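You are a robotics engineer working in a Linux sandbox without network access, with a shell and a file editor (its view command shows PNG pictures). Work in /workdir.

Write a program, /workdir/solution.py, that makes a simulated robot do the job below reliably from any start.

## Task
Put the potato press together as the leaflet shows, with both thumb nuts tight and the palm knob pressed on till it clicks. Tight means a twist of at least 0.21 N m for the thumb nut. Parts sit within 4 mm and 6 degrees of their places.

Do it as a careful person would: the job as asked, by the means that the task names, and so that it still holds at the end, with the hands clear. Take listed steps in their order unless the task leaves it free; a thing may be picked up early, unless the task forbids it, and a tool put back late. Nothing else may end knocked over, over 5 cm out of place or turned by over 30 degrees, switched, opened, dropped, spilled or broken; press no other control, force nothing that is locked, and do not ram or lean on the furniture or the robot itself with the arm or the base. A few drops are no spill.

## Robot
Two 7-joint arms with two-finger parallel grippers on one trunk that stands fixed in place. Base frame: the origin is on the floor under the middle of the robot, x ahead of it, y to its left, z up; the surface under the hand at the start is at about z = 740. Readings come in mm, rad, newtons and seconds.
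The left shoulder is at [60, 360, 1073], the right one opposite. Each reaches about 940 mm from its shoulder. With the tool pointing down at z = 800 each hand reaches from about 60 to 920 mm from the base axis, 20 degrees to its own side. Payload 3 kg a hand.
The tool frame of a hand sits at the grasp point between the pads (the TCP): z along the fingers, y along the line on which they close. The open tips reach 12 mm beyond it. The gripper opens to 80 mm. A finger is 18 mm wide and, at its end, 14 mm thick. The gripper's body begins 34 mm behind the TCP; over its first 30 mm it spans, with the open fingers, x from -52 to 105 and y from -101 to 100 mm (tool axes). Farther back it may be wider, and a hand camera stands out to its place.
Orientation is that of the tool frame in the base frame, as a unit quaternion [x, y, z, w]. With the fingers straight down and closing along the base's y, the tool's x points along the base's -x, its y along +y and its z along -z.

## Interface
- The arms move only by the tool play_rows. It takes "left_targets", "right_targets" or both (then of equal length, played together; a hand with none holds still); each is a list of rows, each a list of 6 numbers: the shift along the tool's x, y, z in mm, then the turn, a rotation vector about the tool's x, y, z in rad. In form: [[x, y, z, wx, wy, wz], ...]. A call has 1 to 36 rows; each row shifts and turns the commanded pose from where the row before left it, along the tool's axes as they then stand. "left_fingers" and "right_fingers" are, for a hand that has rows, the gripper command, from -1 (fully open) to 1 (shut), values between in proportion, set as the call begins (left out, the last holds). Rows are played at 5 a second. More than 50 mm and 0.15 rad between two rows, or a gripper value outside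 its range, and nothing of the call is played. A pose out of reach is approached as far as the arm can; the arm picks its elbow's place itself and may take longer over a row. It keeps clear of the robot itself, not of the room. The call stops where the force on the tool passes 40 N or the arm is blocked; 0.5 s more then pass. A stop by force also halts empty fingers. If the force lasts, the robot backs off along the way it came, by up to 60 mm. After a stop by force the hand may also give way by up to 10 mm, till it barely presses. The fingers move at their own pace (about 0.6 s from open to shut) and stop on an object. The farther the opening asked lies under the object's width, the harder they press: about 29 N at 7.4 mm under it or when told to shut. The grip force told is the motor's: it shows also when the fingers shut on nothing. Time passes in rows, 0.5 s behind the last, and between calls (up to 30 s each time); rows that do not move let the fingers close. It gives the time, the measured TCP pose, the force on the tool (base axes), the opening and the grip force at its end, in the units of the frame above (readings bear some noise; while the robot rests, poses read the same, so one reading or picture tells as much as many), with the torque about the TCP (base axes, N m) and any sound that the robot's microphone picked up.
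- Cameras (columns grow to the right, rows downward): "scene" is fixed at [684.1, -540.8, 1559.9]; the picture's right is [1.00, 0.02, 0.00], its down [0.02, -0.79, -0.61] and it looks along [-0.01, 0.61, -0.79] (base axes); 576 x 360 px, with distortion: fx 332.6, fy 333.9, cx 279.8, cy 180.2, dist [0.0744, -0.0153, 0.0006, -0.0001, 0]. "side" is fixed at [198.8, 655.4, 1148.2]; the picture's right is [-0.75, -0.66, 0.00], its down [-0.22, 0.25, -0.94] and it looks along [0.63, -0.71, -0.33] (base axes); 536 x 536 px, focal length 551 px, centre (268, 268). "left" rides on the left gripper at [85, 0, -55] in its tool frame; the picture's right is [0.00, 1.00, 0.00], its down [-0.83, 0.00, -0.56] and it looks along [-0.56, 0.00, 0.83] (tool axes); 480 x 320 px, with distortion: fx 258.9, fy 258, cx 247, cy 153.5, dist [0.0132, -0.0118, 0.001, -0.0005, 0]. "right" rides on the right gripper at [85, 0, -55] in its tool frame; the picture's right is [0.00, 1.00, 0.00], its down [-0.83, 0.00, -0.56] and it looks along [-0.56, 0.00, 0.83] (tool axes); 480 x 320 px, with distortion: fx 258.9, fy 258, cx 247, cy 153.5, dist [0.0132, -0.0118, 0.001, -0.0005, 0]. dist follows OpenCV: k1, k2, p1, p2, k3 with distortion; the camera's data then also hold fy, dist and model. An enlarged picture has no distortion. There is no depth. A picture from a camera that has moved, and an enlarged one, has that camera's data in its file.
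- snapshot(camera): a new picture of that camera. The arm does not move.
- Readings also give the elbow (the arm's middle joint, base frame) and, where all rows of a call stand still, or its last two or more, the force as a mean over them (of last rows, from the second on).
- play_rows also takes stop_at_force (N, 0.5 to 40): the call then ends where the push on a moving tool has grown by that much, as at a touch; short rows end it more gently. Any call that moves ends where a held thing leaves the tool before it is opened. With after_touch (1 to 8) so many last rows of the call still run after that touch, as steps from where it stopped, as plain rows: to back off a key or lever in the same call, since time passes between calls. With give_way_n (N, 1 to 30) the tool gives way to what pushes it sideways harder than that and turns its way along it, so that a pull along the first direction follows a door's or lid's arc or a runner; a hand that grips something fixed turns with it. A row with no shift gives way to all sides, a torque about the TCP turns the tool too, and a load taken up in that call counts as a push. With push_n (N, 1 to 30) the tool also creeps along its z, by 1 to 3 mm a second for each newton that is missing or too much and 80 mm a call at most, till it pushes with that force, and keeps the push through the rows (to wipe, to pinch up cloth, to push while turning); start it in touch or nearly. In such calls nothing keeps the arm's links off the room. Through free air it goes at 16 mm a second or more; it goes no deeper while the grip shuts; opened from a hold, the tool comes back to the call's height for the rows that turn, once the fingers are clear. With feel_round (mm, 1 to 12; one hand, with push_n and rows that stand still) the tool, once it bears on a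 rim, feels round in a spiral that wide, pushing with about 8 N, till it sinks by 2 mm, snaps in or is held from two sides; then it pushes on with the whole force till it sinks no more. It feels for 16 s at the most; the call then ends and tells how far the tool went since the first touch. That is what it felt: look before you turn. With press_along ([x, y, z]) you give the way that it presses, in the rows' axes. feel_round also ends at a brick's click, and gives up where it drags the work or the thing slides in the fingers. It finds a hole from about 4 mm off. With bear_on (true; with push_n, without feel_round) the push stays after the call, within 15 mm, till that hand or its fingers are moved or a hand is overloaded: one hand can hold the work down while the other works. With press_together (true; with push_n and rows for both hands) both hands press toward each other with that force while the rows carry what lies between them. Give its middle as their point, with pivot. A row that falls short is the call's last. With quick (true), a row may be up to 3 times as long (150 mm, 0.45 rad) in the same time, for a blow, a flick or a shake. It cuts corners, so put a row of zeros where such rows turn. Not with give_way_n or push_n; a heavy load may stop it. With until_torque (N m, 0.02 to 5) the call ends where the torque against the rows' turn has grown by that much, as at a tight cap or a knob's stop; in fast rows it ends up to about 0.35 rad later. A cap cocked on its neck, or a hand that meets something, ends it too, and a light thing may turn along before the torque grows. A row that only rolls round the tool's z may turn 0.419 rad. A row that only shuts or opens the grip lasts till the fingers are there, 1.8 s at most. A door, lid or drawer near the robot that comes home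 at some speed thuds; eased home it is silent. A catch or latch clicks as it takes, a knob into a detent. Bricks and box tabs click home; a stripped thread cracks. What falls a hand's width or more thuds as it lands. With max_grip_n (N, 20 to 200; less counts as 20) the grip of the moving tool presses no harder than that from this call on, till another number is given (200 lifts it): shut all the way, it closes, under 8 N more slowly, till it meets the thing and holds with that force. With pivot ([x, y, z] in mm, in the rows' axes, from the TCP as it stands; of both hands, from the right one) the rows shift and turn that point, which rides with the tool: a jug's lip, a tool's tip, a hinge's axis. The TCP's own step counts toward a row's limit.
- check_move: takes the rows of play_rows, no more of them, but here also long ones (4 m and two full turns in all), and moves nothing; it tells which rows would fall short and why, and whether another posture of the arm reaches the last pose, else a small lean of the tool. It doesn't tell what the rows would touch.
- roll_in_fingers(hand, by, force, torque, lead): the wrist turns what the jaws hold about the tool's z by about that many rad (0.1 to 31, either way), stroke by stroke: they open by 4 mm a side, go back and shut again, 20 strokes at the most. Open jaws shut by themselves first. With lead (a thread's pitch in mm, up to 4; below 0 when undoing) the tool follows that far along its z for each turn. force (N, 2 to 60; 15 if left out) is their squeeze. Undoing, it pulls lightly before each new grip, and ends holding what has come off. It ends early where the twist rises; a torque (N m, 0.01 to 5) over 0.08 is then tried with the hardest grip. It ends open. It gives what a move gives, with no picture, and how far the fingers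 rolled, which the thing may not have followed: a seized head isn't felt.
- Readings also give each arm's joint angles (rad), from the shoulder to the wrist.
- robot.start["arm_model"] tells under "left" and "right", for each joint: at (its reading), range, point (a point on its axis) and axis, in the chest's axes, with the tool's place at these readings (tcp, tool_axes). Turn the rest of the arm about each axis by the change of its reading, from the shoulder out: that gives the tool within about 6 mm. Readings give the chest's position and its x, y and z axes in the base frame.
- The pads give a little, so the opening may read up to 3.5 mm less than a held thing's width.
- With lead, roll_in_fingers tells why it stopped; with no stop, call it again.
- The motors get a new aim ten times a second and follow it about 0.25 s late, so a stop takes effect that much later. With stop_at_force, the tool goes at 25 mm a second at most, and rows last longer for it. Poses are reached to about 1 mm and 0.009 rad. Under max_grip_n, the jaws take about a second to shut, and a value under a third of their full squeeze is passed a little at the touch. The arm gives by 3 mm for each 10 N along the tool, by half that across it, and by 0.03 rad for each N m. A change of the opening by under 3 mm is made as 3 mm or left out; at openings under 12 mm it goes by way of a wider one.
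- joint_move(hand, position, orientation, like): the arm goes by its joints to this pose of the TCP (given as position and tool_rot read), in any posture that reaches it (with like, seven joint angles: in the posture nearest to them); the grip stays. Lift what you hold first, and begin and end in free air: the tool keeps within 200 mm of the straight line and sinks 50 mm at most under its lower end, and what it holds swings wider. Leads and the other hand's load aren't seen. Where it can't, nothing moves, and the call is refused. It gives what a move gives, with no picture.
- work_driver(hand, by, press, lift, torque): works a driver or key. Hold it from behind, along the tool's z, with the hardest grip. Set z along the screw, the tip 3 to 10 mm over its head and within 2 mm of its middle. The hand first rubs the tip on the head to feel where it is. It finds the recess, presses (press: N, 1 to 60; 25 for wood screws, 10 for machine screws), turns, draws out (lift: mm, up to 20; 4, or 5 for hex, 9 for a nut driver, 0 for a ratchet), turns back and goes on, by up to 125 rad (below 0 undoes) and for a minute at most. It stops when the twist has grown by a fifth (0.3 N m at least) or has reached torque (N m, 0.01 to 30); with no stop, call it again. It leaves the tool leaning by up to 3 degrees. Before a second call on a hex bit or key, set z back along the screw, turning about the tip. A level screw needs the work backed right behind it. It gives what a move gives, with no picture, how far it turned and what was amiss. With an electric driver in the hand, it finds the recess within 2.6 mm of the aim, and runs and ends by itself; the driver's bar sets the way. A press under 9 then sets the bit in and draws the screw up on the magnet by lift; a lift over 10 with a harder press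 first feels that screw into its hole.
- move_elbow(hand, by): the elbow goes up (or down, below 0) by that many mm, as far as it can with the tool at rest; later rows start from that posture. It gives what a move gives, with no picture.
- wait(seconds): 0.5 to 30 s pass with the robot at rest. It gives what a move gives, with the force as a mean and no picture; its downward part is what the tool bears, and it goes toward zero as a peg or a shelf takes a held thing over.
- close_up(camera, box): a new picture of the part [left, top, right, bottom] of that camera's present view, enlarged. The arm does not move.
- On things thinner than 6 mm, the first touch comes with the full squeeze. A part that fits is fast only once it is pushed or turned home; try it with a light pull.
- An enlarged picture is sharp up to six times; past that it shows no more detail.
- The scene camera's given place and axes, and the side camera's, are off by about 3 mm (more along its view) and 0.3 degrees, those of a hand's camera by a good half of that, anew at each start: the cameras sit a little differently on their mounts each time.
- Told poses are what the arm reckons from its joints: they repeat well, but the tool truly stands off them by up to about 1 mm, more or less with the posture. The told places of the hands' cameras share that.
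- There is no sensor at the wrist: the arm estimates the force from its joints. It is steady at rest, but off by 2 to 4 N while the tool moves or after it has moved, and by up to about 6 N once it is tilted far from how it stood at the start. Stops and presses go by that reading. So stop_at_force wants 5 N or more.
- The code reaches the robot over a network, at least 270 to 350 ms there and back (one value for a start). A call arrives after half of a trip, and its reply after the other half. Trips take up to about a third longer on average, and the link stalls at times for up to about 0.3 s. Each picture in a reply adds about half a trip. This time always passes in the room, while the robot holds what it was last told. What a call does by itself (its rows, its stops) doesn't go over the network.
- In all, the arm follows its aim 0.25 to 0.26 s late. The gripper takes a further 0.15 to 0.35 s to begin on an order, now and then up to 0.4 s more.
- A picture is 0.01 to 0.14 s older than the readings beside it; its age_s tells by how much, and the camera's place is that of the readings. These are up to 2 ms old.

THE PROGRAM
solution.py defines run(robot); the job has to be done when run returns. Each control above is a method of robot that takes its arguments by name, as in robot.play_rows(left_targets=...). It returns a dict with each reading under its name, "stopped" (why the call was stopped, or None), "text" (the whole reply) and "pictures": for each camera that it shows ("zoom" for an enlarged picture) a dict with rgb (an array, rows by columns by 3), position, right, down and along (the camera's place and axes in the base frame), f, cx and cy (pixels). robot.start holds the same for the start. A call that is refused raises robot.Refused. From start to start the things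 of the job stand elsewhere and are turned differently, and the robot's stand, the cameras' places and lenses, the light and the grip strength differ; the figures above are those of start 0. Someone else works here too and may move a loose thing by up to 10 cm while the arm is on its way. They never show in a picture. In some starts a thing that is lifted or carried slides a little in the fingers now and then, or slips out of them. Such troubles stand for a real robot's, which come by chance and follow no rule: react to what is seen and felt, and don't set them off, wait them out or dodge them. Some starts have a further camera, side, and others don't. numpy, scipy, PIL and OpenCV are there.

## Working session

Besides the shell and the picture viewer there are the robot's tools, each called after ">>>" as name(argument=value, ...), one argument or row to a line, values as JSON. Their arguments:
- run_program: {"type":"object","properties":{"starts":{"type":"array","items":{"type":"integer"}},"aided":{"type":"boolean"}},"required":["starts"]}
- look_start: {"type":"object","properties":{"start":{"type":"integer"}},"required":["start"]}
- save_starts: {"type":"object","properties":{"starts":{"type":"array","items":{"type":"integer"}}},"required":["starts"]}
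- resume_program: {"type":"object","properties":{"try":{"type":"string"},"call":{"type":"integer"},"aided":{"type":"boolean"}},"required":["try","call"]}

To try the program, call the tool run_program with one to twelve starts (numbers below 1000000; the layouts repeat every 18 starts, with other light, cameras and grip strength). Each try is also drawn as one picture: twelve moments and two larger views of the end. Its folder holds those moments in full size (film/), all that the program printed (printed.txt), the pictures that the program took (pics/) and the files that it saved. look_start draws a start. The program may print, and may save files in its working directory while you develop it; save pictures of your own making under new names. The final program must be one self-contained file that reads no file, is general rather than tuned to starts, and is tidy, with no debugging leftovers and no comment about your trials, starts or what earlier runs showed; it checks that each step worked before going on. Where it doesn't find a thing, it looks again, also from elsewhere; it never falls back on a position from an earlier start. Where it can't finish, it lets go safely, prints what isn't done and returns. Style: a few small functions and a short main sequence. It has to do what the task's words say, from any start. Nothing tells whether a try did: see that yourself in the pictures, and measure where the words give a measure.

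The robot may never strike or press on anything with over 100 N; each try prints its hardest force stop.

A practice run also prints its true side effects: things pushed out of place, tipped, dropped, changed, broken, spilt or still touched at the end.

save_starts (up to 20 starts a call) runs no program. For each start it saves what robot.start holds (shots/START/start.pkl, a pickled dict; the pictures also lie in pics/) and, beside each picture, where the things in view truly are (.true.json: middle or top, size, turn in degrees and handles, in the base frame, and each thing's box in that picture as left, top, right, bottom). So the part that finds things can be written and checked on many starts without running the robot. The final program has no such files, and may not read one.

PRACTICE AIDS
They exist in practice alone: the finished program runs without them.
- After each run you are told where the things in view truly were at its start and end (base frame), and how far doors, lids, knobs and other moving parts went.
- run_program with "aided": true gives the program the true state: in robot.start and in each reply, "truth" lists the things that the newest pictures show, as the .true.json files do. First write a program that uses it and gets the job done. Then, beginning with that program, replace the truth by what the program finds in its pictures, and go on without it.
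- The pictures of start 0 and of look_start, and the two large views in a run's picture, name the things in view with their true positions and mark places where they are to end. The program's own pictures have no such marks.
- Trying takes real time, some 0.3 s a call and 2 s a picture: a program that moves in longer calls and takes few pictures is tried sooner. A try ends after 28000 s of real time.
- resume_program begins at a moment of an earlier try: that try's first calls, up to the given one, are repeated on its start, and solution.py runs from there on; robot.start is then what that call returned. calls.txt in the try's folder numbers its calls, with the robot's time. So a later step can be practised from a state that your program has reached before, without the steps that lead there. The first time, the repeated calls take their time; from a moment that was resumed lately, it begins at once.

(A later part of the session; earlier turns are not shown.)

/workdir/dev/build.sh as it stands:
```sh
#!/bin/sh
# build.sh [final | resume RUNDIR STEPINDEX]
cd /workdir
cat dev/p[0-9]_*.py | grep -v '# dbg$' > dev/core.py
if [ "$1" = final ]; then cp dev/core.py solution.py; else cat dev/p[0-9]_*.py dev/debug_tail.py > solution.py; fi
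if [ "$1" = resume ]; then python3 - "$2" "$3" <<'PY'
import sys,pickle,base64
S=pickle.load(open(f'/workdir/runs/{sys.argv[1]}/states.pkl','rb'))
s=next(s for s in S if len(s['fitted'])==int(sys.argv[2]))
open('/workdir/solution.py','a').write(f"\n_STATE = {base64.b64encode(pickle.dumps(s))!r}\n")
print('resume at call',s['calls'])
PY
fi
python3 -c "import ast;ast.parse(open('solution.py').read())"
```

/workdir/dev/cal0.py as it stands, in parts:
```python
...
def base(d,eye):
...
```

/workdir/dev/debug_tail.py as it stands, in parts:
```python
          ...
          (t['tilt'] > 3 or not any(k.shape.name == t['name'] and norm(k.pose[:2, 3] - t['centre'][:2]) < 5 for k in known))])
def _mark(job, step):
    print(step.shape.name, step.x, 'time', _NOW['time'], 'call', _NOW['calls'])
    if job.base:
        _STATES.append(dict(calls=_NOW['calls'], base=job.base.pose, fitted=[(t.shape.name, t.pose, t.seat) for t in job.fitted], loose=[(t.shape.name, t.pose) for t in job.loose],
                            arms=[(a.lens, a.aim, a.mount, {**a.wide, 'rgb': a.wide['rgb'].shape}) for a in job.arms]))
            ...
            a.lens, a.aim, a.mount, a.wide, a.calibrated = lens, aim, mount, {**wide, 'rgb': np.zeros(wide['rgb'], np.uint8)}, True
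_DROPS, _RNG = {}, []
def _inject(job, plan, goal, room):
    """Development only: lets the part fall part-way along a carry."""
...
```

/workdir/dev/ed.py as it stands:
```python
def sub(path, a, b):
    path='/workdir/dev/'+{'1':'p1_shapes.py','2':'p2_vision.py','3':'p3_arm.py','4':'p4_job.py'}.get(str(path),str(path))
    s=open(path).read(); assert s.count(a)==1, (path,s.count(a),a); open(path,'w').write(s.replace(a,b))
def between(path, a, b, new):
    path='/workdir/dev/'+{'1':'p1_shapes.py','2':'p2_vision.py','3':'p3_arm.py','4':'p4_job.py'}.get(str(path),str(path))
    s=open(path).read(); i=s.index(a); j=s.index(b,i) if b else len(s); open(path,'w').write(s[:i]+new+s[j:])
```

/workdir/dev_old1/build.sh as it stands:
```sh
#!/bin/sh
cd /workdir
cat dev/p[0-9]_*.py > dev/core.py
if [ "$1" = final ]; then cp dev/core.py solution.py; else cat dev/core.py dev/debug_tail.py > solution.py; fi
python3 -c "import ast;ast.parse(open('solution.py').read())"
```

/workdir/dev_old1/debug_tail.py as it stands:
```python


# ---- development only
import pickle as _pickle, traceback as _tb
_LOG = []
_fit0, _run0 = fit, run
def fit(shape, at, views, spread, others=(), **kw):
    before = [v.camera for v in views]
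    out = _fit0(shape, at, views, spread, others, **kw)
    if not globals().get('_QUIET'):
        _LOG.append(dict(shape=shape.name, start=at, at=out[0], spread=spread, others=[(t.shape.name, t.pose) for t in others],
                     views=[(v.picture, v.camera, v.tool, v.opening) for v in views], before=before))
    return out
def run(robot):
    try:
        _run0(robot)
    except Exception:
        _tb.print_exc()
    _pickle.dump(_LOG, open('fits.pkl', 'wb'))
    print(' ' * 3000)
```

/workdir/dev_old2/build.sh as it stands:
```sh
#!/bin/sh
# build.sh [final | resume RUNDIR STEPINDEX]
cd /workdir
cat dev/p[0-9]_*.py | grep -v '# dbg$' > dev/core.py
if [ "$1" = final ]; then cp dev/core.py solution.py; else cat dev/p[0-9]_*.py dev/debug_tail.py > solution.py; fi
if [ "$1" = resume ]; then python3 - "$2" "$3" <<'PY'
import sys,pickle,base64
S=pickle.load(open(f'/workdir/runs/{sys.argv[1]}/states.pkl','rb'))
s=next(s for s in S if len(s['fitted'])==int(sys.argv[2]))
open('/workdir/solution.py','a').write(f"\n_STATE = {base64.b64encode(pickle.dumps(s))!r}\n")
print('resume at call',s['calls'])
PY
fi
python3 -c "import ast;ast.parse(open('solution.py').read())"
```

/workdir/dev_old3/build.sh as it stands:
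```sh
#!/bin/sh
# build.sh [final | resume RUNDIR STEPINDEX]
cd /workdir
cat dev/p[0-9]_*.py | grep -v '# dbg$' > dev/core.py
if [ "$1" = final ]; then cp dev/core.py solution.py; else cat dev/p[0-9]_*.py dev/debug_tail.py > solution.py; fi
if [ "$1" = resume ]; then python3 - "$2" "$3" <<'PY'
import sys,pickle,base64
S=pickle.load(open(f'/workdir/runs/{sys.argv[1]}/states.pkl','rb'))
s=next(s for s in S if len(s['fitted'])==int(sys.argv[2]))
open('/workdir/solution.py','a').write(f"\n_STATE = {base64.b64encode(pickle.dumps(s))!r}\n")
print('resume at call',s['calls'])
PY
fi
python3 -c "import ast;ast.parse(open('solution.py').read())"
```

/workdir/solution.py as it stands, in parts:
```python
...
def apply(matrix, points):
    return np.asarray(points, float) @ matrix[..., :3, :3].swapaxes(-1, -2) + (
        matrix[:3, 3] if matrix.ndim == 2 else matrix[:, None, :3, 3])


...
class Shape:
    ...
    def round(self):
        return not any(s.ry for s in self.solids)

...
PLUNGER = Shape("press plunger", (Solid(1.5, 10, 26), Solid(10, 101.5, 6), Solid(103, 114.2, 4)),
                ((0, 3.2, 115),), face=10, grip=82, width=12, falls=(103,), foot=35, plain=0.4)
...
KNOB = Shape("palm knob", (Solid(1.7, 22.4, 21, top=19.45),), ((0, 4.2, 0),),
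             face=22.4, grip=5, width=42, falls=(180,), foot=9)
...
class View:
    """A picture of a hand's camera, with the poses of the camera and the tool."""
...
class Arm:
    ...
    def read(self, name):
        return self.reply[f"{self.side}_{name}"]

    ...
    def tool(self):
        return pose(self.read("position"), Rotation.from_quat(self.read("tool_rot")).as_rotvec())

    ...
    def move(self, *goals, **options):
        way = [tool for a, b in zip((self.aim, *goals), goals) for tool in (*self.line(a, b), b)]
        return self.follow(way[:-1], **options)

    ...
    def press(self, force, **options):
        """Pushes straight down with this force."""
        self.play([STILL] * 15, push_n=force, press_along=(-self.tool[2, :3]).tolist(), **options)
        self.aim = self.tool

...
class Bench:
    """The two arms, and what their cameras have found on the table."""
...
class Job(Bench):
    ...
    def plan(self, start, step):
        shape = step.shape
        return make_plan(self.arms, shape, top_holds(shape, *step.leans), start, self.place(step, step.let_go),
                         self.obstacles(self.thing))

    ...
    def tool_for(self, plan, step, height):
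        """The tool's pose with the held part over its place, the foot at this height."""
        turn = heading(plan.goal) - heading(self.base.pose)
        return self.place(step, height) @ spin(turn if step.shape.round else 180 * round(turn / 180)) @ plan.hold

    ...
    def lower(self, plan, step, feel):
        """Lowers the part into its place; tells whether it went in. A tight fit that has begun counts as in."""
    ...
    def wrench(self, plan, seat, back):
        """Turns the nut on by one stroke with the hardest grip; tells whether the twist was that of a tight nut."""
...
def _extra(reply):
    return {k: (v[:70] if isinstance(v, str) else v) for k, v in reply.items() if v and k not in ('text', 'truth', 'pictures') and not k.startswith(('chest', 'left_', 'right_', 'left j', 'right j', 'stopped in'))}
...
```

>>> resume_program(
  try="032_start112",
  call=426,
  aided=true,
)

```text
start 112: the program ran to its end; ended at 1145 s after 2 calls; force stops 0; side effects: press plunger is still touched; picture: runs/033_start112/film.png
truly, at the start (base frame, mm): press base middle [696.0, 67.0, 825.0], turned 176.0 degrees; mash cup middle [595.0, 428.0, 759.0], turned 165.0 degrees; spacer sleeve middle [620.0, 163.0, 761.0], turned -26.0 degrees; spacer sleeve middle [716.0, 165.0, 761.0], turned -118.0 degrees; hopper cradle middle [664.0, -103.0, 746.0], turned 0.0 degrees; ricing disc middle [559.0, 330.0, 761.0], turned -113.0 degrees; hopper tube middle [707.0, 270.0, 770.0], turned 172.0 degrees; press plunger middle [524.0, 214.0, 797.0], turned -17.0 degrees; bridge bar middle [536.0, 60.0, 746.0], turned -96.0 degrees; buffer ring middle [720.0, -182.0, 744.0], turned 5.0 degrees; thumb nut middle [794.0, -209.0, 747.0],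 turned 29.0 degrees; thumb nut middle [659.0, -255.0, 747.0], turned 40.0 degrees; palm knob middle [552.0, -202.0, 752.0], turned 70.0 degrees; disc rest middle [559.0, 330.0, 750.0], turned -113.0 degrees; rack rod middle [695.0, 513.0, 762.0], turned 0.0 degrees; rack rod middle [695.0, 546.0, 762.0], turned 0.0 degrees
truly, at the end (base frame, mm): press base middle [696.0, 67.0, 825.0], turned 176.0 degrees; mash cup middle [696.0, 68.0, 769.0], turned 116.0 degrees; spacer sleeve middle [765.0, 62.0, 777.0], turned 4.0 degrees; spacer sleeve middle [625.0, 73.0, 777.0], turned -30.0 degrees; hopper cradle middle [695.0, 68.0, 804.0], turned 175.0 degrees; ricing disc middle [695.0, 69.0, 802.0], turned -111.0 degrees; hopper tube middle [695.0, 69.0, 834.0], turned 178.0 degrees; press plunger middle [696.0, 69.0, 861.0], turned -26.0 degrees; bridge bar middle [536.0, 60.0, 746.0], turned -96.0 degrees; buffer ring middle [720.0, -182.0, 744.0], turned 5.0 degrees; thumb nut middle [794.0, -209.0, 747.0], turned 29.0 degrees; thumb nut middle [659.0, -255.0, 747.0], turned 40.0 degrees; palm knob middle [552.0, -202.0, 752.0], turned 70.0 degrees; press leaflet middle [930.0, 59.0, 873.0], turned -88.0 degrees; disc rest middle [559.0, 330.0, 750.0], turned -113.0 degrees
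{'stopped': "stopped in row 3 (left hand): the force on the tool changed by as much as was asked; the commanded pose now lies on the row's line, as far along as the tool got", 'left_position': [696.4, 68.7, 898.3], 'left_tool_rot': [0.377, 0.926, 0.003, -0.002], 'left_wrist_force': [-0.9, -0.9, 2.3], 'left_gripper_width': 11.9}
scene [('hopper cradle', [695.0, 68.0, 804.0], 0, [798.0, 810.0]), ('ricing disc', [695.0, 69.0, 802.0], 0, [801.0, 803.0]), ('hopper tube', [695.0, 69.0, 834.0], 0, [803.0, 864.0]), ('press plunger', [696.0, 69.0, 861.0], 0, [803.0, 919.0])]
left [('hopper cradle', [695.0, 68.0, 804.0], 0, [798.0, 810.0]), ('ricing disc', [695.0, 69.0, 802.0], 0, [801.0, 803.0]), ('hopper tube', [695.0, 69.0, 834.0], 0, [803.0, 864.0]), ('press plunger', [696.0, 69.0, 861.0], 0, [803.0, 919.0])]
```

```bash
cd /workdir/dev && python3 - <<'EOF'
from ed import *
between(4, '    def lower(self, plan, step, feel):', '    def wrench(self', '''    def lower(self, plan, step, feel):
        """Lowers the part into its place; tells whether it went in. A tight fit that has begun counts as in."""
        arm, deep = plan.arm, self.tool_for(plan, step, step.let_go + 3)[2, 3]
        goal = self.tool_for(plan, step, step.let_go - (30 if step.push else 1.5))
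        for force in (28, 34) if step.push else (8, 14):
            if arm.tool[2, 3] > goal[2, 3]:
                arm.move(goal, stop_at_force=force)
            print('   down', apply(inv(self.base.pose), (arm.tool @ inv(plan.hold))[:3, 3]).round(1), arm.read('wrist_force'), _extra(arm.reply))  # dbg
            if arm.reply.get("heard") if step.shape is KNOB else arm.tool[2, 3] < deep:
                break
        else:
            if step.push:
                deep = max(deep, self.tool_for(plan, step, step.entry - 12)[2, 3])
            if feel and arm.tool[2, 3] > deep:
                arm.press(15, feel_round=4)
                print('   feel', apply(inv(self.base.pose), (arm.tool @ inv(plan.hold))[:3, 3]).round(1), arm.read('wrist_force'), _extra(arm.reply))  # dbg
        self.clicked |= step.shape is KNOB and bool(arm.reply.get("heard"))
        return self.clicked or arm.tool[2, 3] < deep

''')
EOF
cd /workdir && ls runs/031_start94 && dev/build.sh resume 031_start94 6 && cat >> solution.py <<'EOF'

_l0, _cnt = Job.lower, []
def _l(self, plan, step, feel):
    if step.shape is PLUNGER and not _cnt:
        _cnt.append(1)
        plan.arm.move(self.tool_for(plan, step, 85), stop_at_force=28)
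        return True
    return _l0(self, plan, step, feel)
Job.lower = _l
_s0 = Bench.seated
def _s(self, thing, step, arm):
    ok = _s0(self, thing, step, arm)
    if step.shape is PLUNGER and ok and len(_cnt) < 4:
        _cnt.append(1); print('   FORCED'); return False
    return ok
Bench.seated = _s
STEPS = STEPS[:7]
EOF
```

```text
calls.txt
film.png
fits.pkl
kept.pkl
printed.txt
q.pkl
solution.py
states.pkl
resume at call 153
```

>>> resume_program(
  try="031_start94",
  call=153,
  aided=true,
)

```text
start 94: the program ran to its end; ended at 435 s after 45 calls; force stops 0; side effects: none; picture: runs/034_start94/film.png
truly, at the start (base frame, mm): press base middle [696.0, 67.0, 825.0], turned 176.0 degrees; mash cup middle [595.0, 428.0, 759.0], turned 165.0 degrees; spacer sleeve middle [620.0, 163.0, 761.0], turned -26.0 degrees; spacer sleeve middle [716.0, 165.0, 761.0], turned -118.0 degrees; hopper cradle middle [664.0, -103.0, 746.0], turned 0.0 degrees; ricing disc middle [559.0, 330.0, 761.0], turned -113.0 degrees; hopper tube middle [707.0, 270.0, 770.0], turned 172.0 degrees; press plunger middle [524.0, 214.0, 797.0], turned -17.0 degrees; bridge bar middle [536.0, 60.0, 746.0], turned -96.0 degrees; buffer ring middle [720.0, -182.0, 744.0], turned 5.0 degrees; thumb nut middle [794.0, -209.0, 747.0], turned 29.0 degrees; thumb nut middle [659.0, -255.0, 747.0], turned 40.0 degrees; palm knob middle [552.0, -202.0, 752.0], turned 70.0 degrees; disc rest middle [559.0, 330.0, 750.0], turned -113.0 degrees; rack rod middle [695.0, 513.0, 762.0], turned 0.0 degrees; press leaflet middle [930.0, 59.0, 873.0], turned -88.0 degrees
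truly, at the end (base frame, mm): press base middle [696.0, 67.0, 825.0], turned 176.0 degrees; mash cup middle [695.0, 67.0, 769.0], turned 116.0 degrees; spacer sleeve middle [626.0, 73.0, 777.0], turned 9.0 degrees; spacer sleeve middle [765.0, 62.0, 777.0], turned -117.0 degrees; hopper cradle middle [695.0, 67.0, 804.0], turned -4.0 degrees; ricing disc middle [695.0, 68.0, 802.0], turned -112.0 degrees; hopper tube middle [695.0, 68.0, 833.0], turned 158.0 degrees; press plunger middle [695.0, 68.0, 887.0], turned -26.0 degrees; bridge bar middle [536.0, 60.0, 746.0], turned -96.0 degrees; buffer ring middle [720.0, -182.0, 744.0], turned 5.0 degrees; thumb nut middle [794.0, -209.0, 747.0], turned 29.0 degrees; thumb nut middle [659.0, -255.0, 747.0], turned 40.0 degrees; palm knob middle [552.0, -202.0, 752.0], turned 70.0 degrees; disc rest middle [559.0, 330.0, 750.0], turned -113.0 degrees; press leaflet middle [930.0, 59.0, 873.0], turned -88.0 degrees
```

```bash
cd /workdir && d=$(ls -d runs/* | tail -1); echo $d; grep -v '^ *$\|!! at\|^survey' $d/printed.txt | cut -c1-170
```

```text
runs/034_start94
press plunger 0 time 0 call 153
   pick left [524.7 214.  834. ] -35.0 tilt 0.0 cost 2.9
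   seen [ 1.14 -1.75  0.  ] 0.62 [ 0.3  0.2  0.   2.4 -0.   0.5 -0.3]
   grip 12.1 44.0 [ 1.03 -0.07  0.18] 0.6 bias [ 3.  -0.  -0.1] [-0.  -1.8  0. ]
   held [-0.86  0.01  2.67] [ 0.1  0.3 -0. ] 0.63 12.1 #3 true [-2.0, 2.0] z -3 tilt 0
   base [696.34  66.95 739.95] 175.66 0.23 0.71
   SHORT [695.6  67.7 915.7] [-1.2  0.2 -7.5] [-0.002 -0.002  0.001]
   let go {'time': 372.6}
   SHORT [696.5  67.  965. ] [ 1.4 -0.2  7.5] [-0.  0. -0.]
   check [ 0.1 -0.2  7. ] 0.9 0.27 #5 true [-1.0, 1.0] z 26 tilt 1
   check [-0.2 -0.4  6.7] 0.8 0.14 #6 true [-1.0, 1.0] z 26 tilt 1
   check [ 1.1 -1.3  8.5] 0.8 0.17 #7 true [-1.0, 1.0] z 26 tilt 1
the press plunger is not in its place
   !! truth [('plunger', [695.0, 68.0, 887.0], 1)]
Traceback (most recent call last):
  File "solution.py", line 1514, in run
    _run0(_Spy(robot))
    ~~~~~^^^^^^^^^^^^^
  File "solution.py", line 1421, in run
    if not job.do(step):
           ~~~~~~^^^^^^
  File "solution.py", line 1403, in do
    self.look_again(step, turn)
    ~~~~~~~~~~~~~~~^^^^^^^^^^^^
  File "solution.py", line 1391, in look_again
    views = self.survey(turn)
  File "solution.py", line 976, in survey
    self.note(find([shape for shape in self.missing() if shape not in faint], views, self.others(), least))
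                                       ~~~~~~~~~~~~^^
  File "solution.py", line 924, in missing
    shapes.remove(thing.shape)
    ~~~~~~~~~~~~~^^^^^^^^^^^^^
ValueError: list.remove(x): x not in list
```

```bash
cd /workdir && python3 - <<'EOF'
s=open('dev/debug_tail.py').read()
s=s.replace("_DROPS, _RNG = {}, []\n","        job.backdrop = [View(job.arms[0].wide, np.eye(4), np.eye(4), 80)]\n_DROPS, _RNG = {}, []\n")
s=s.replace("def _mark(job, step):\n","def _mark(job, step):\n    if len(job.fitted) >= globals().get('_UNTIL', 99): raise SystemError('enough')\n")
open('dev/debug_tail.py','w').write(s)
EOF
cat > dev/t_plunger.py <<'EOF'

_l0, _cnt = Job.lower, []
def _l(self, plan, step, feel):
    if step.shape is PLUNGER and not _cnt:
        _cnt.append(1)
        plan.arm.move(self.tool_for(plan, step, 85), stop_at_force=28)
        return True
    return _l0(self, plan, step, feel)
Job.lower = _l
_s0 = Bench.seated
def _s(self, thing, step, arm):
    ok = _s0(self, thing, step, arm)
    if step.shape is PLUNGER and ok and len(_cnt) < 4:
        _cnt.append(1); print('   FORCED'); return False
    return ok
Bench.seated = _s
_UNTIL = 7
EOF
dev/build.sh resume 031_start94 6 && cat dev/t_plunger.py >> solution.py
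```

```text
resume at call 153
```

>>> resume_program(
  try="031_start94",
  call=153,
  aided=true,
)

```text
start 94: the program ran to its end; ended at 745 s after 184 calls; force stops 0; side effects: none; picture: runs/035_start94/film.png
truly, at the start (base frame, mm): press base middle [696.0, 67.0, 825.0], turned 176.0 degrees; mash cup middle [595.0, 428.0, 759.0], turned 165.0 degrees; spacer sleeve middle [620.0, 163.0, 761.0], turned -26.0 degrees; spacer sleeve middle [716.0, 165.0, 761.0], turned -118.0 degrees; hopper cradle middle [664.0, -103.0, 746.0], turned 0.0 degrees; ricing disc middle [559.0, 330.0, 761.0], turned -113.0 degrees; hopper tube middle [707.0, 270.0, 770.0], turned 172.0 degrees; press plunger middle [524.0, 214.0, 797.0], turned -17.0 degrees; bridge bar middle [536.0, 60.0, 746.0], turned -96.0 degrees; buffer ring middle [720.0, -182.0, 744.0], turned 5.0 degrees; thumb nut middle [794.0, -209.0, 747.0], turned 29.0 degrees; thumb nut middle [659.0, -255.0, 747.0], turned 40.0 degrees; palm knob middle [552.0, -202.0, 752.0], turned 70.0 degrees; disc rest middle [559.0, 330.0, 750.0], turned -113.0 degrees; rack rod middle [695.0, 513.0, 762.0], turned 0.0 degrees; press leaflet middle [930.0, 59.0, 873.0], turned -88.0 degrees
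truly, at the end (base frame, mm): press base middle [696.0, 67.0, 825.0], turned 176.0 degrees; mash cup middle [695.0, 67.0, 769.0], turned 116.0 degrees; spacer sleeve middle [626.0, 73.0, 777.0], turned 9.0 degrees; spacer sleeve middle [766.0, 62.0, 777.0], turned -117.0 degrees; hopper cradle middle [696.0, 67.0, 804.0], turned -4.0 degrees; hopper tube middle [696.0, 68.0, 834.0], turned 160.0 degrees; press plunger middle [696.0, 68.0, 861.0], turned -24.0 degrees; bridge bar middle [536.0, 60.0, 746.0], turned -96.0 degrees; buffer ring middle [720.0, -182.0, 744.0], turned 5.0 degrees; thumb nut middle [794.0, -209.0, 747.0], turned 29.0 degrees; thumb nut middle [659.0, -255.0, 747.0], turned 40.0 degrees; palm knob middle [552.0, -202.0, 752.0], turned 70.0 degrees; press leaflet middle [930.0, 59.0, 873.0], turned -88.0 degrees; disc rest middle [559.0, 330.0, 750.0], turned -113.0 degrees
```

```bash
cd /workdir && d=$(ls -d runs/* | tail -1); echo $d; grep -v '^ *$\|!! at\|^survey\|^  File\|^    [a-z~^_]\|^     ' $d/printed.txt | cut -c1-150 | head -70
```

```text
runs/035_start94
press plunger 0 time 0 call 153
   pick left [524.7 214.  834. ] -35.0 tilt 0.0 cost 2.9
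   seen [ 0.1  -0.82  0.  ] 0.62 [ 0.3  0.2  0.   2.4  0.   0.5 -0.3]
   grip 12.1 44.2 [-0.35 -0.32 -0.06] 0.57 bias [ 0.3 -0.2 -3.5] [-0.2  0.9 -0. ]
   held [ 0.07  0.12 -0.11] [ 0.1  0.1 -0. ] 0.73 12.1 #3 true [-1.0, 1.0] z 0 tilt 0
   base [696.17  66.96 739.82] 175.64 0.21 0.71
   SHORT [695.8  67.  918.8] [-0.7  0.3 -7.1] [ 0.001 -0.006 -0.001]
   let go {'time': 373.0}
   SHORT [696.5  66.7 965. ] [ 0.4 -0.3  7.3] [0.    0.006 0.   ]
   check [-0.3  0.3  8.6] 0.4 0.19 #5 true [0.0, -0.0] z 29 tilt 1
   check [-0.5  0.3  5.7] 0.3 0.19 #6 true [0.0, -0.0] z 29 tilt 1
   check [-0.5  0.2  8.2] 0.2 0.17 #7 true [0.0, -0.0] z 29 tilt 1
the press plunger is not in its place
   !! truth [('plunger', [696.0, 67.0, 890.0], 1)]
   on base [-1.3  0.4 94.8] 0.56 #8 true [-1.0, 0.0] z -3 tilt 1
   pick left [695.6  67.4 928.6] -44.0 tilt -1.0 cost 1.4
   seen [-0.11 -0.05 -0.  ] 0.46 [ 0.3  0.6  0.2  1.6 -0.1  1.  -0.3]
   grip 12.1 43.8 [ 0.51 -0.39 -0.01] 0.41 bias [-4.3  0.1 -0. ] [ 0.1  2.3 -0. ]
   down [-1.8  0.4 65.6] [1.0, 0.3, 1.5] {'stopped': 'stopped in row 2 (left hand): the force on the tool changed by as much', 'time': 471.7}
   let go {'time': 473.7}
   check [-1.6  0.5  2.6] 0.3 0.45 #12 true [0.0, -0.0] z 0 tilt 0
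   FORCED
the press plunger is not in its place
   !! truth [('plunger', [696.0, 67.0, 861.0], 0)]
   on base [-0.7 -0.1 65.7] 0.4 #13 true [-1.0, -0.0] z -3 tilt 0
   pick left [696.1  67.  899.5] -44.0 tilt -0.0 cost 1.6
   seen [ 0.32 -0.07 -0.  ] 0.49 [ 0.2  0.6  0.3  1.6 -0.2  1.  -0.2]
   grip 12.1 43.8 [ 0.03 -0.28  0.01] 0.43 bias [-0.1  0.5 -0.4] [ 0.3  0.3 -0. ]
   down [-2.5  0.8 65.6] [0.4, 1.1, 3.3] {'stopped': 'stopped in row 2 (left hand): the force on the tool changed by as much', 'time': 561.2}
   let go {'time': 563.0}
   check [-1.7  0.2  2.3] 0.2 0.5 #17 true [0.0, 1.0] z 0 tilt 0
   FORCED
the press plunger is not in its place
   !! truth [('plunger', [696.0, 68.0, 861.0], 0)]
   on base [-0.8 -0.5 65.5] 0.41 #18 true [-1.0, 1.0] z -2 tilt 0
   pick left [696.4  67.2 899.3] -44.0 tilt -0.0 cost 1.6
   seen [ 0.07 -0.15 -0.  ] 0.49 [ 0.4  0.6  0.1  1.6 -0.   1.  -0.3]
   grip 12.1 43.4 [-0.05 -0.37  0.  ] 0.4 bias [-0.   0.5 -0.4] [ 0.4  0.4 -0. ]
   down [-1.9  0.2 65.6] [-0.7, 1.3, 1.7] {'stopped': 'stopped in row 2 (left hand): the force on the tool changed by as much', 'time': 648.0}
   let go {'time': 649.8}
   check [-1.6  0.5  2.1] 0.2 0.51 #22 true [0.0, 1.0] z 0 tilt 0
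   FORCED
the press plunger is not in its place
   !! truth [('plunger', [696.0, 68.0, 861.0], 0)]
   on base [-0.5 -0.4 65.6] 0.41 #23 true [-1.0, 1.0] z -2 tilt 0
   pick left [696.2  67.3 899.4] -44.0 tilt -0.0 cost 1.6
   seen [-0.04 -0.01 -0.  ] 0.5 [ 0.3  0.6  0.2  1.6 -0.1  1.  -0.3]
   grip 12.1 44.1 [ 0.07 -0.36  0.05] 0.4 bias [ 0.   0.1 -0.5] [ 0.1  0.4 -0. ]
   down [-2.7  0.8 65.6] [0.7, 1.2, 0.6] {'stopped': 'stopped in row 2 (left hand): the force on the tool changed by as much', 'time': 732.4}
   let go {'time': 734.2}
   check [-0.7 -0.9  3.2] 0.4 0.5 #27 true [0.0, 1.0] z 0 tilt 0
   check [-1.3 -0.9  2.4] 0.1 0.49 #28 true [0.0, 1.0] z 0 tilt 0
Traceback (most recent call last):
SystemError: enough
```

```bash
cd /workdir && for d in runs/027_* runs/031_*; do awk '/^press plunger 0/{f=1} /^bridge bar 0/{f=0} f && /grip|held|check|down/ {sub(/^ +/,""); if ($1=="grip") {sub(/.*bias/,"b")} else if ($1=="held") {sub(/\] \[.*/,"]")} else if ($1=="down") {sub(/\] \[.*/,"]")} else {sub(/#.*/,"")}; printf "%s ", $0} END {print ""}' $d/printed.txt | tr -s ' ' | cut -c1-200; done; python3 dev/show.py 035_start94 12 28 2 3
```

```text
b [ 0.4 -0.4 -3.1] [-0.4 0.9 -0. ] held [-0.04 -0.15 -0.09] down [-1.3 -1.6 60.7] check [ 1.2 -0.4 8.3] 0.4 0.41 check [ 1.8 -1.3 0.8] 0.8 0.42 
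b [ 0.2 0. -3.1] [0. 0.9 0. ] held [ 0.13 -0.06 -0. ] down [-0.6 -2. 63. ] check [-0.4 0. 1.5] 0.3 0.53 
b [-0. -0.2 -2.8] [-0.3 1. -0. ] held [ 0.17 -0.1 -0.18] down [-0.8 -2.6 62.5] check [-0.3 -2.3 -1. ] 0.8 0.51 
b [ 0.4 -0.2 -2.9] [-0.2 0.6 0. ] held [-0.01 -0.05 0.11] down [-0.9 -2.1 63.2] check [-0.2 -0. 1.9] 0.2 0.53 
b [ 0.3 0.4 -2.2] [ 0.5 0.4 -0. ] held [0.08 0.28 0.01] down [ 0.5 -1.4 63.1] check [ 1.7 -2.3 -1. ] 0.7 0.49 
b [-0.6 -0. -2. ] [-0. 1. -0.] held [ 0.07 0.07 -0.03] down [-1. -1.9 63.2] check [-0.3 -1.1 0.6] 0.0 0.51 
b [ 0.8 0.5 -2.4] [ 0.4 0.8 -0. ] held [ 0.07 0.25 -0.14] down [-0.1 -1.7 63.1] check [ 0.1 -1.1 -0.5] 0.9 0.55 
b [ 2.9 -0.1 -0.1] [-0. -1.7 0. ] held [ 2.56 -0.09 0.27] down [-4.3 3.4 64.3] check [ 1.1 -1.1 2.8] 1.7 0.52 
b [-0.2 0.1 -2.1] [ 0.1 0.6 -0. ] held [ 0.22 -0.32 0.12] down [-0.2 -1.7 63.2] check [-0. -1.8 1.3] 0.2 0.51 
b [ 3.9 -0.2 -1.7] [-0.2 -1.6 -0. ] held [ 0.07 -0.12 -0.14] down [ 3.3 -3.4 113.5] down [ 2.3 -3.8 51.7] check [-1.1 -1.4 0.4] 1.1 0.49 
b [ 0.2 -0. -2.9] [-0. 0.7 0. ] held [ 0.12 0.02 -0.16] down [-0.1 -1.8 60.9] check [ 1.3 -0.4 2.3] 0.3 0.58 
b [-0.2 0.2 -2.3] [ 0.2 0.8 -0. ] held [0.07 0.07 0.03] down [-1. -1.7 62.9] check [-2.3 -2.1 -1.5] 0.8 0.51 
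b [ 0.2 -0. -2.6] [-0. 0.7 -0. ] held [ 0.05 -0.05 -0.17] down [-1.2 -1. 62.8] check [-0. -0.5 2. ] 0.3 0.52 
b [ 0.3 -0. -3.1] [-0. 1. 0.] held [ 0.09 -0.01 -0.6 ] down [ 3.7 -3.4 60.8] check [ 1. -2.1 2. ] 1.4 0.49 
b [-0. 0. -2.3] [0.1 0.7 0. ] held [-0.01 0.2 -0.07] down [-0.8 -3.1 63.1] check [-0.3 -2.1 1.7] 0.3 0.53 
b [ 0.8 0.1 -3.4] [ 0.1 0.3 -0. ] held [ 1.09 0.07 -1.06] down [-0.4 -1.3 62.2] check [ 0.9 -0.4 1.8] 0.4 0.51 
b [-0.1 0. -2.3] [ 0. 0.8 -0. ] held [-0.01 -0.12 -0.03] down [ 0.2 -1.7 63.5] check [ 0.6 -2.4 -0.7] 0.9 0.53 
b [-0. -0.3 -2.4] [-0.4 0.6 0. ] held [ 0.07 -0.19 -0.02] down [-0.3 -1.8 62.9] check [-0.4 -2.2 -0.6] 0.9 0.5 
b [-0. -0. -2.5] [ 0. 0.8 -0. ] held [ 0.21 -0.13 -0.03] down [-0.4 -2.1 62. ] check [-0.3 -2.2 -0.7] 0.8 0.5 
b [ 0.2 0.3 -2.7] [ 0.3 0.6 -0. ] held [0.05 0.19 0.04] down [-1.6 0.5 63.7] check [-1.7 0.2 2.2] 0.2 0.51 
```

View /workdir/pics/a.png

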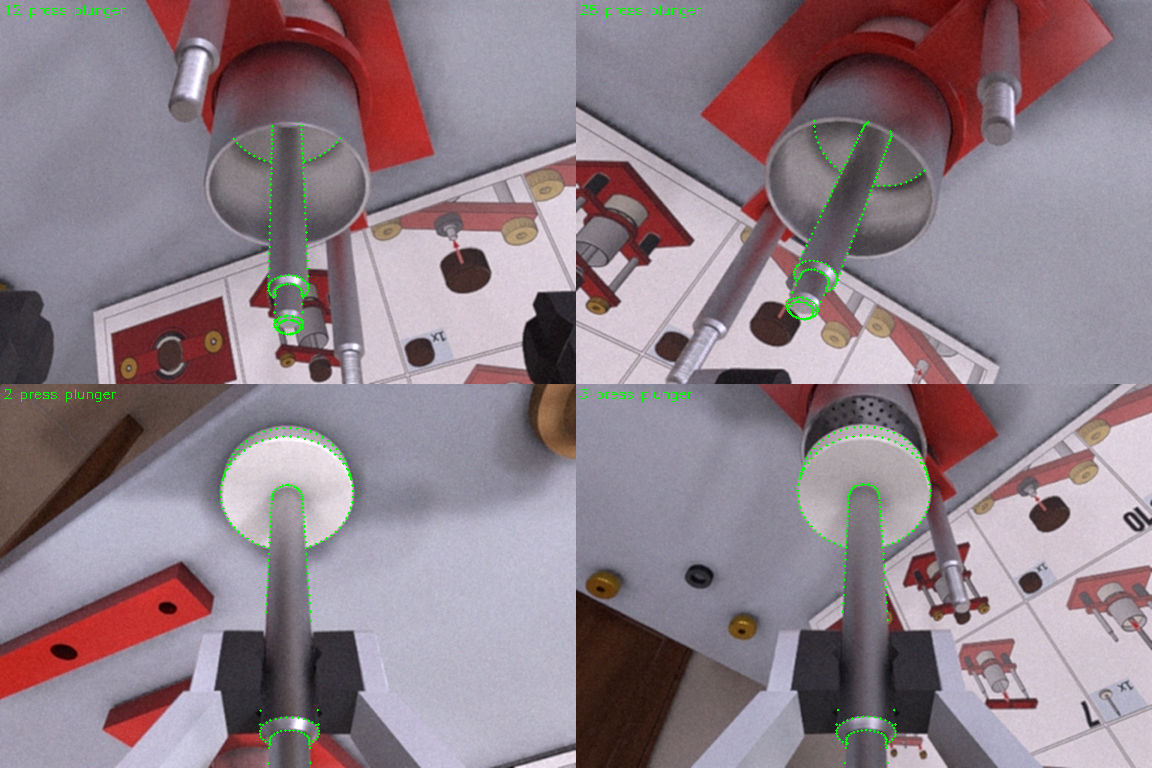

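```bash
cd /workdir && cat dev/build.sh && wc -l dev/p*.py && ls && cat dev/sum.sh
```

```text
#!/bin/sh
# build.sh [final | resume RUNDIR STEPINDEX]
cd /workdir
cat dev/p[0-9]_*.py | grep -v '# dbg$' > dev/core.py
if [ "$1" = final ]; then cp dev/core.py solution.py; else cat dev/p[0-9]_*.py dev/debug_tail.py > solution.py; fi
if [ "$1" = resume ]; then python3 - "$2" "$3" <<'PY'
import sys,pickle,base64
S=pickle.load(open(f'/workdir/runs/{sys.argv[1]}/states.pkl','rb'))
s=next(s for s in S if len(s['fitted'])==int(sys.argv[2]))
open('/workdir/solution.py','a').write(f"\n_STATE = {base64.b64encode(pickle.dumps(s))!r}\n")
print('resume at call',s['calls'])
PY
fi
python3 -c "import ast;ast.parse(open('solution.py').read())"
  284 dev/p1_shapes.py
  265 dev/p2_vision.py
  206 dev/p3_arm.py
  671 dev/p4_job.py
   33 dev/plans.py
   16 dev/probe1.py
   22 dev/probe2.py
   32 dev/probe_disc.py
 1529 total
dev
dev_old1
dev_old2
dev_old3
dev_old4
dev_old5
dev_old6
final_a.py
pics
runs
shots
solution.py
start0
#!/bin/sh
# short account of each try of a batch: sum.sh 022
for d in /workdir/runs/$1_*; do echo "== $(basename $d)"; grep -v '^ *$' $d/printed.txt | awk -v w=${W:-170} '
/^[a-z]+ [a-z]+ -?[0-9]+ time/ {step=$2 " " $3; next}
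/INJECTED|drag|^the |^no |^there|Traceback|Error|!! truth|aside|taken|Not fitted|is put together|crack|SHORT|on base/ { if (step!="") {print " [" step "]"; step=""}; sub(/^ +/,""); sub(/the (left|right) arm was stopped: /,""); if ($0!="injected") print "    " substr($0,1,w) }'; done
```

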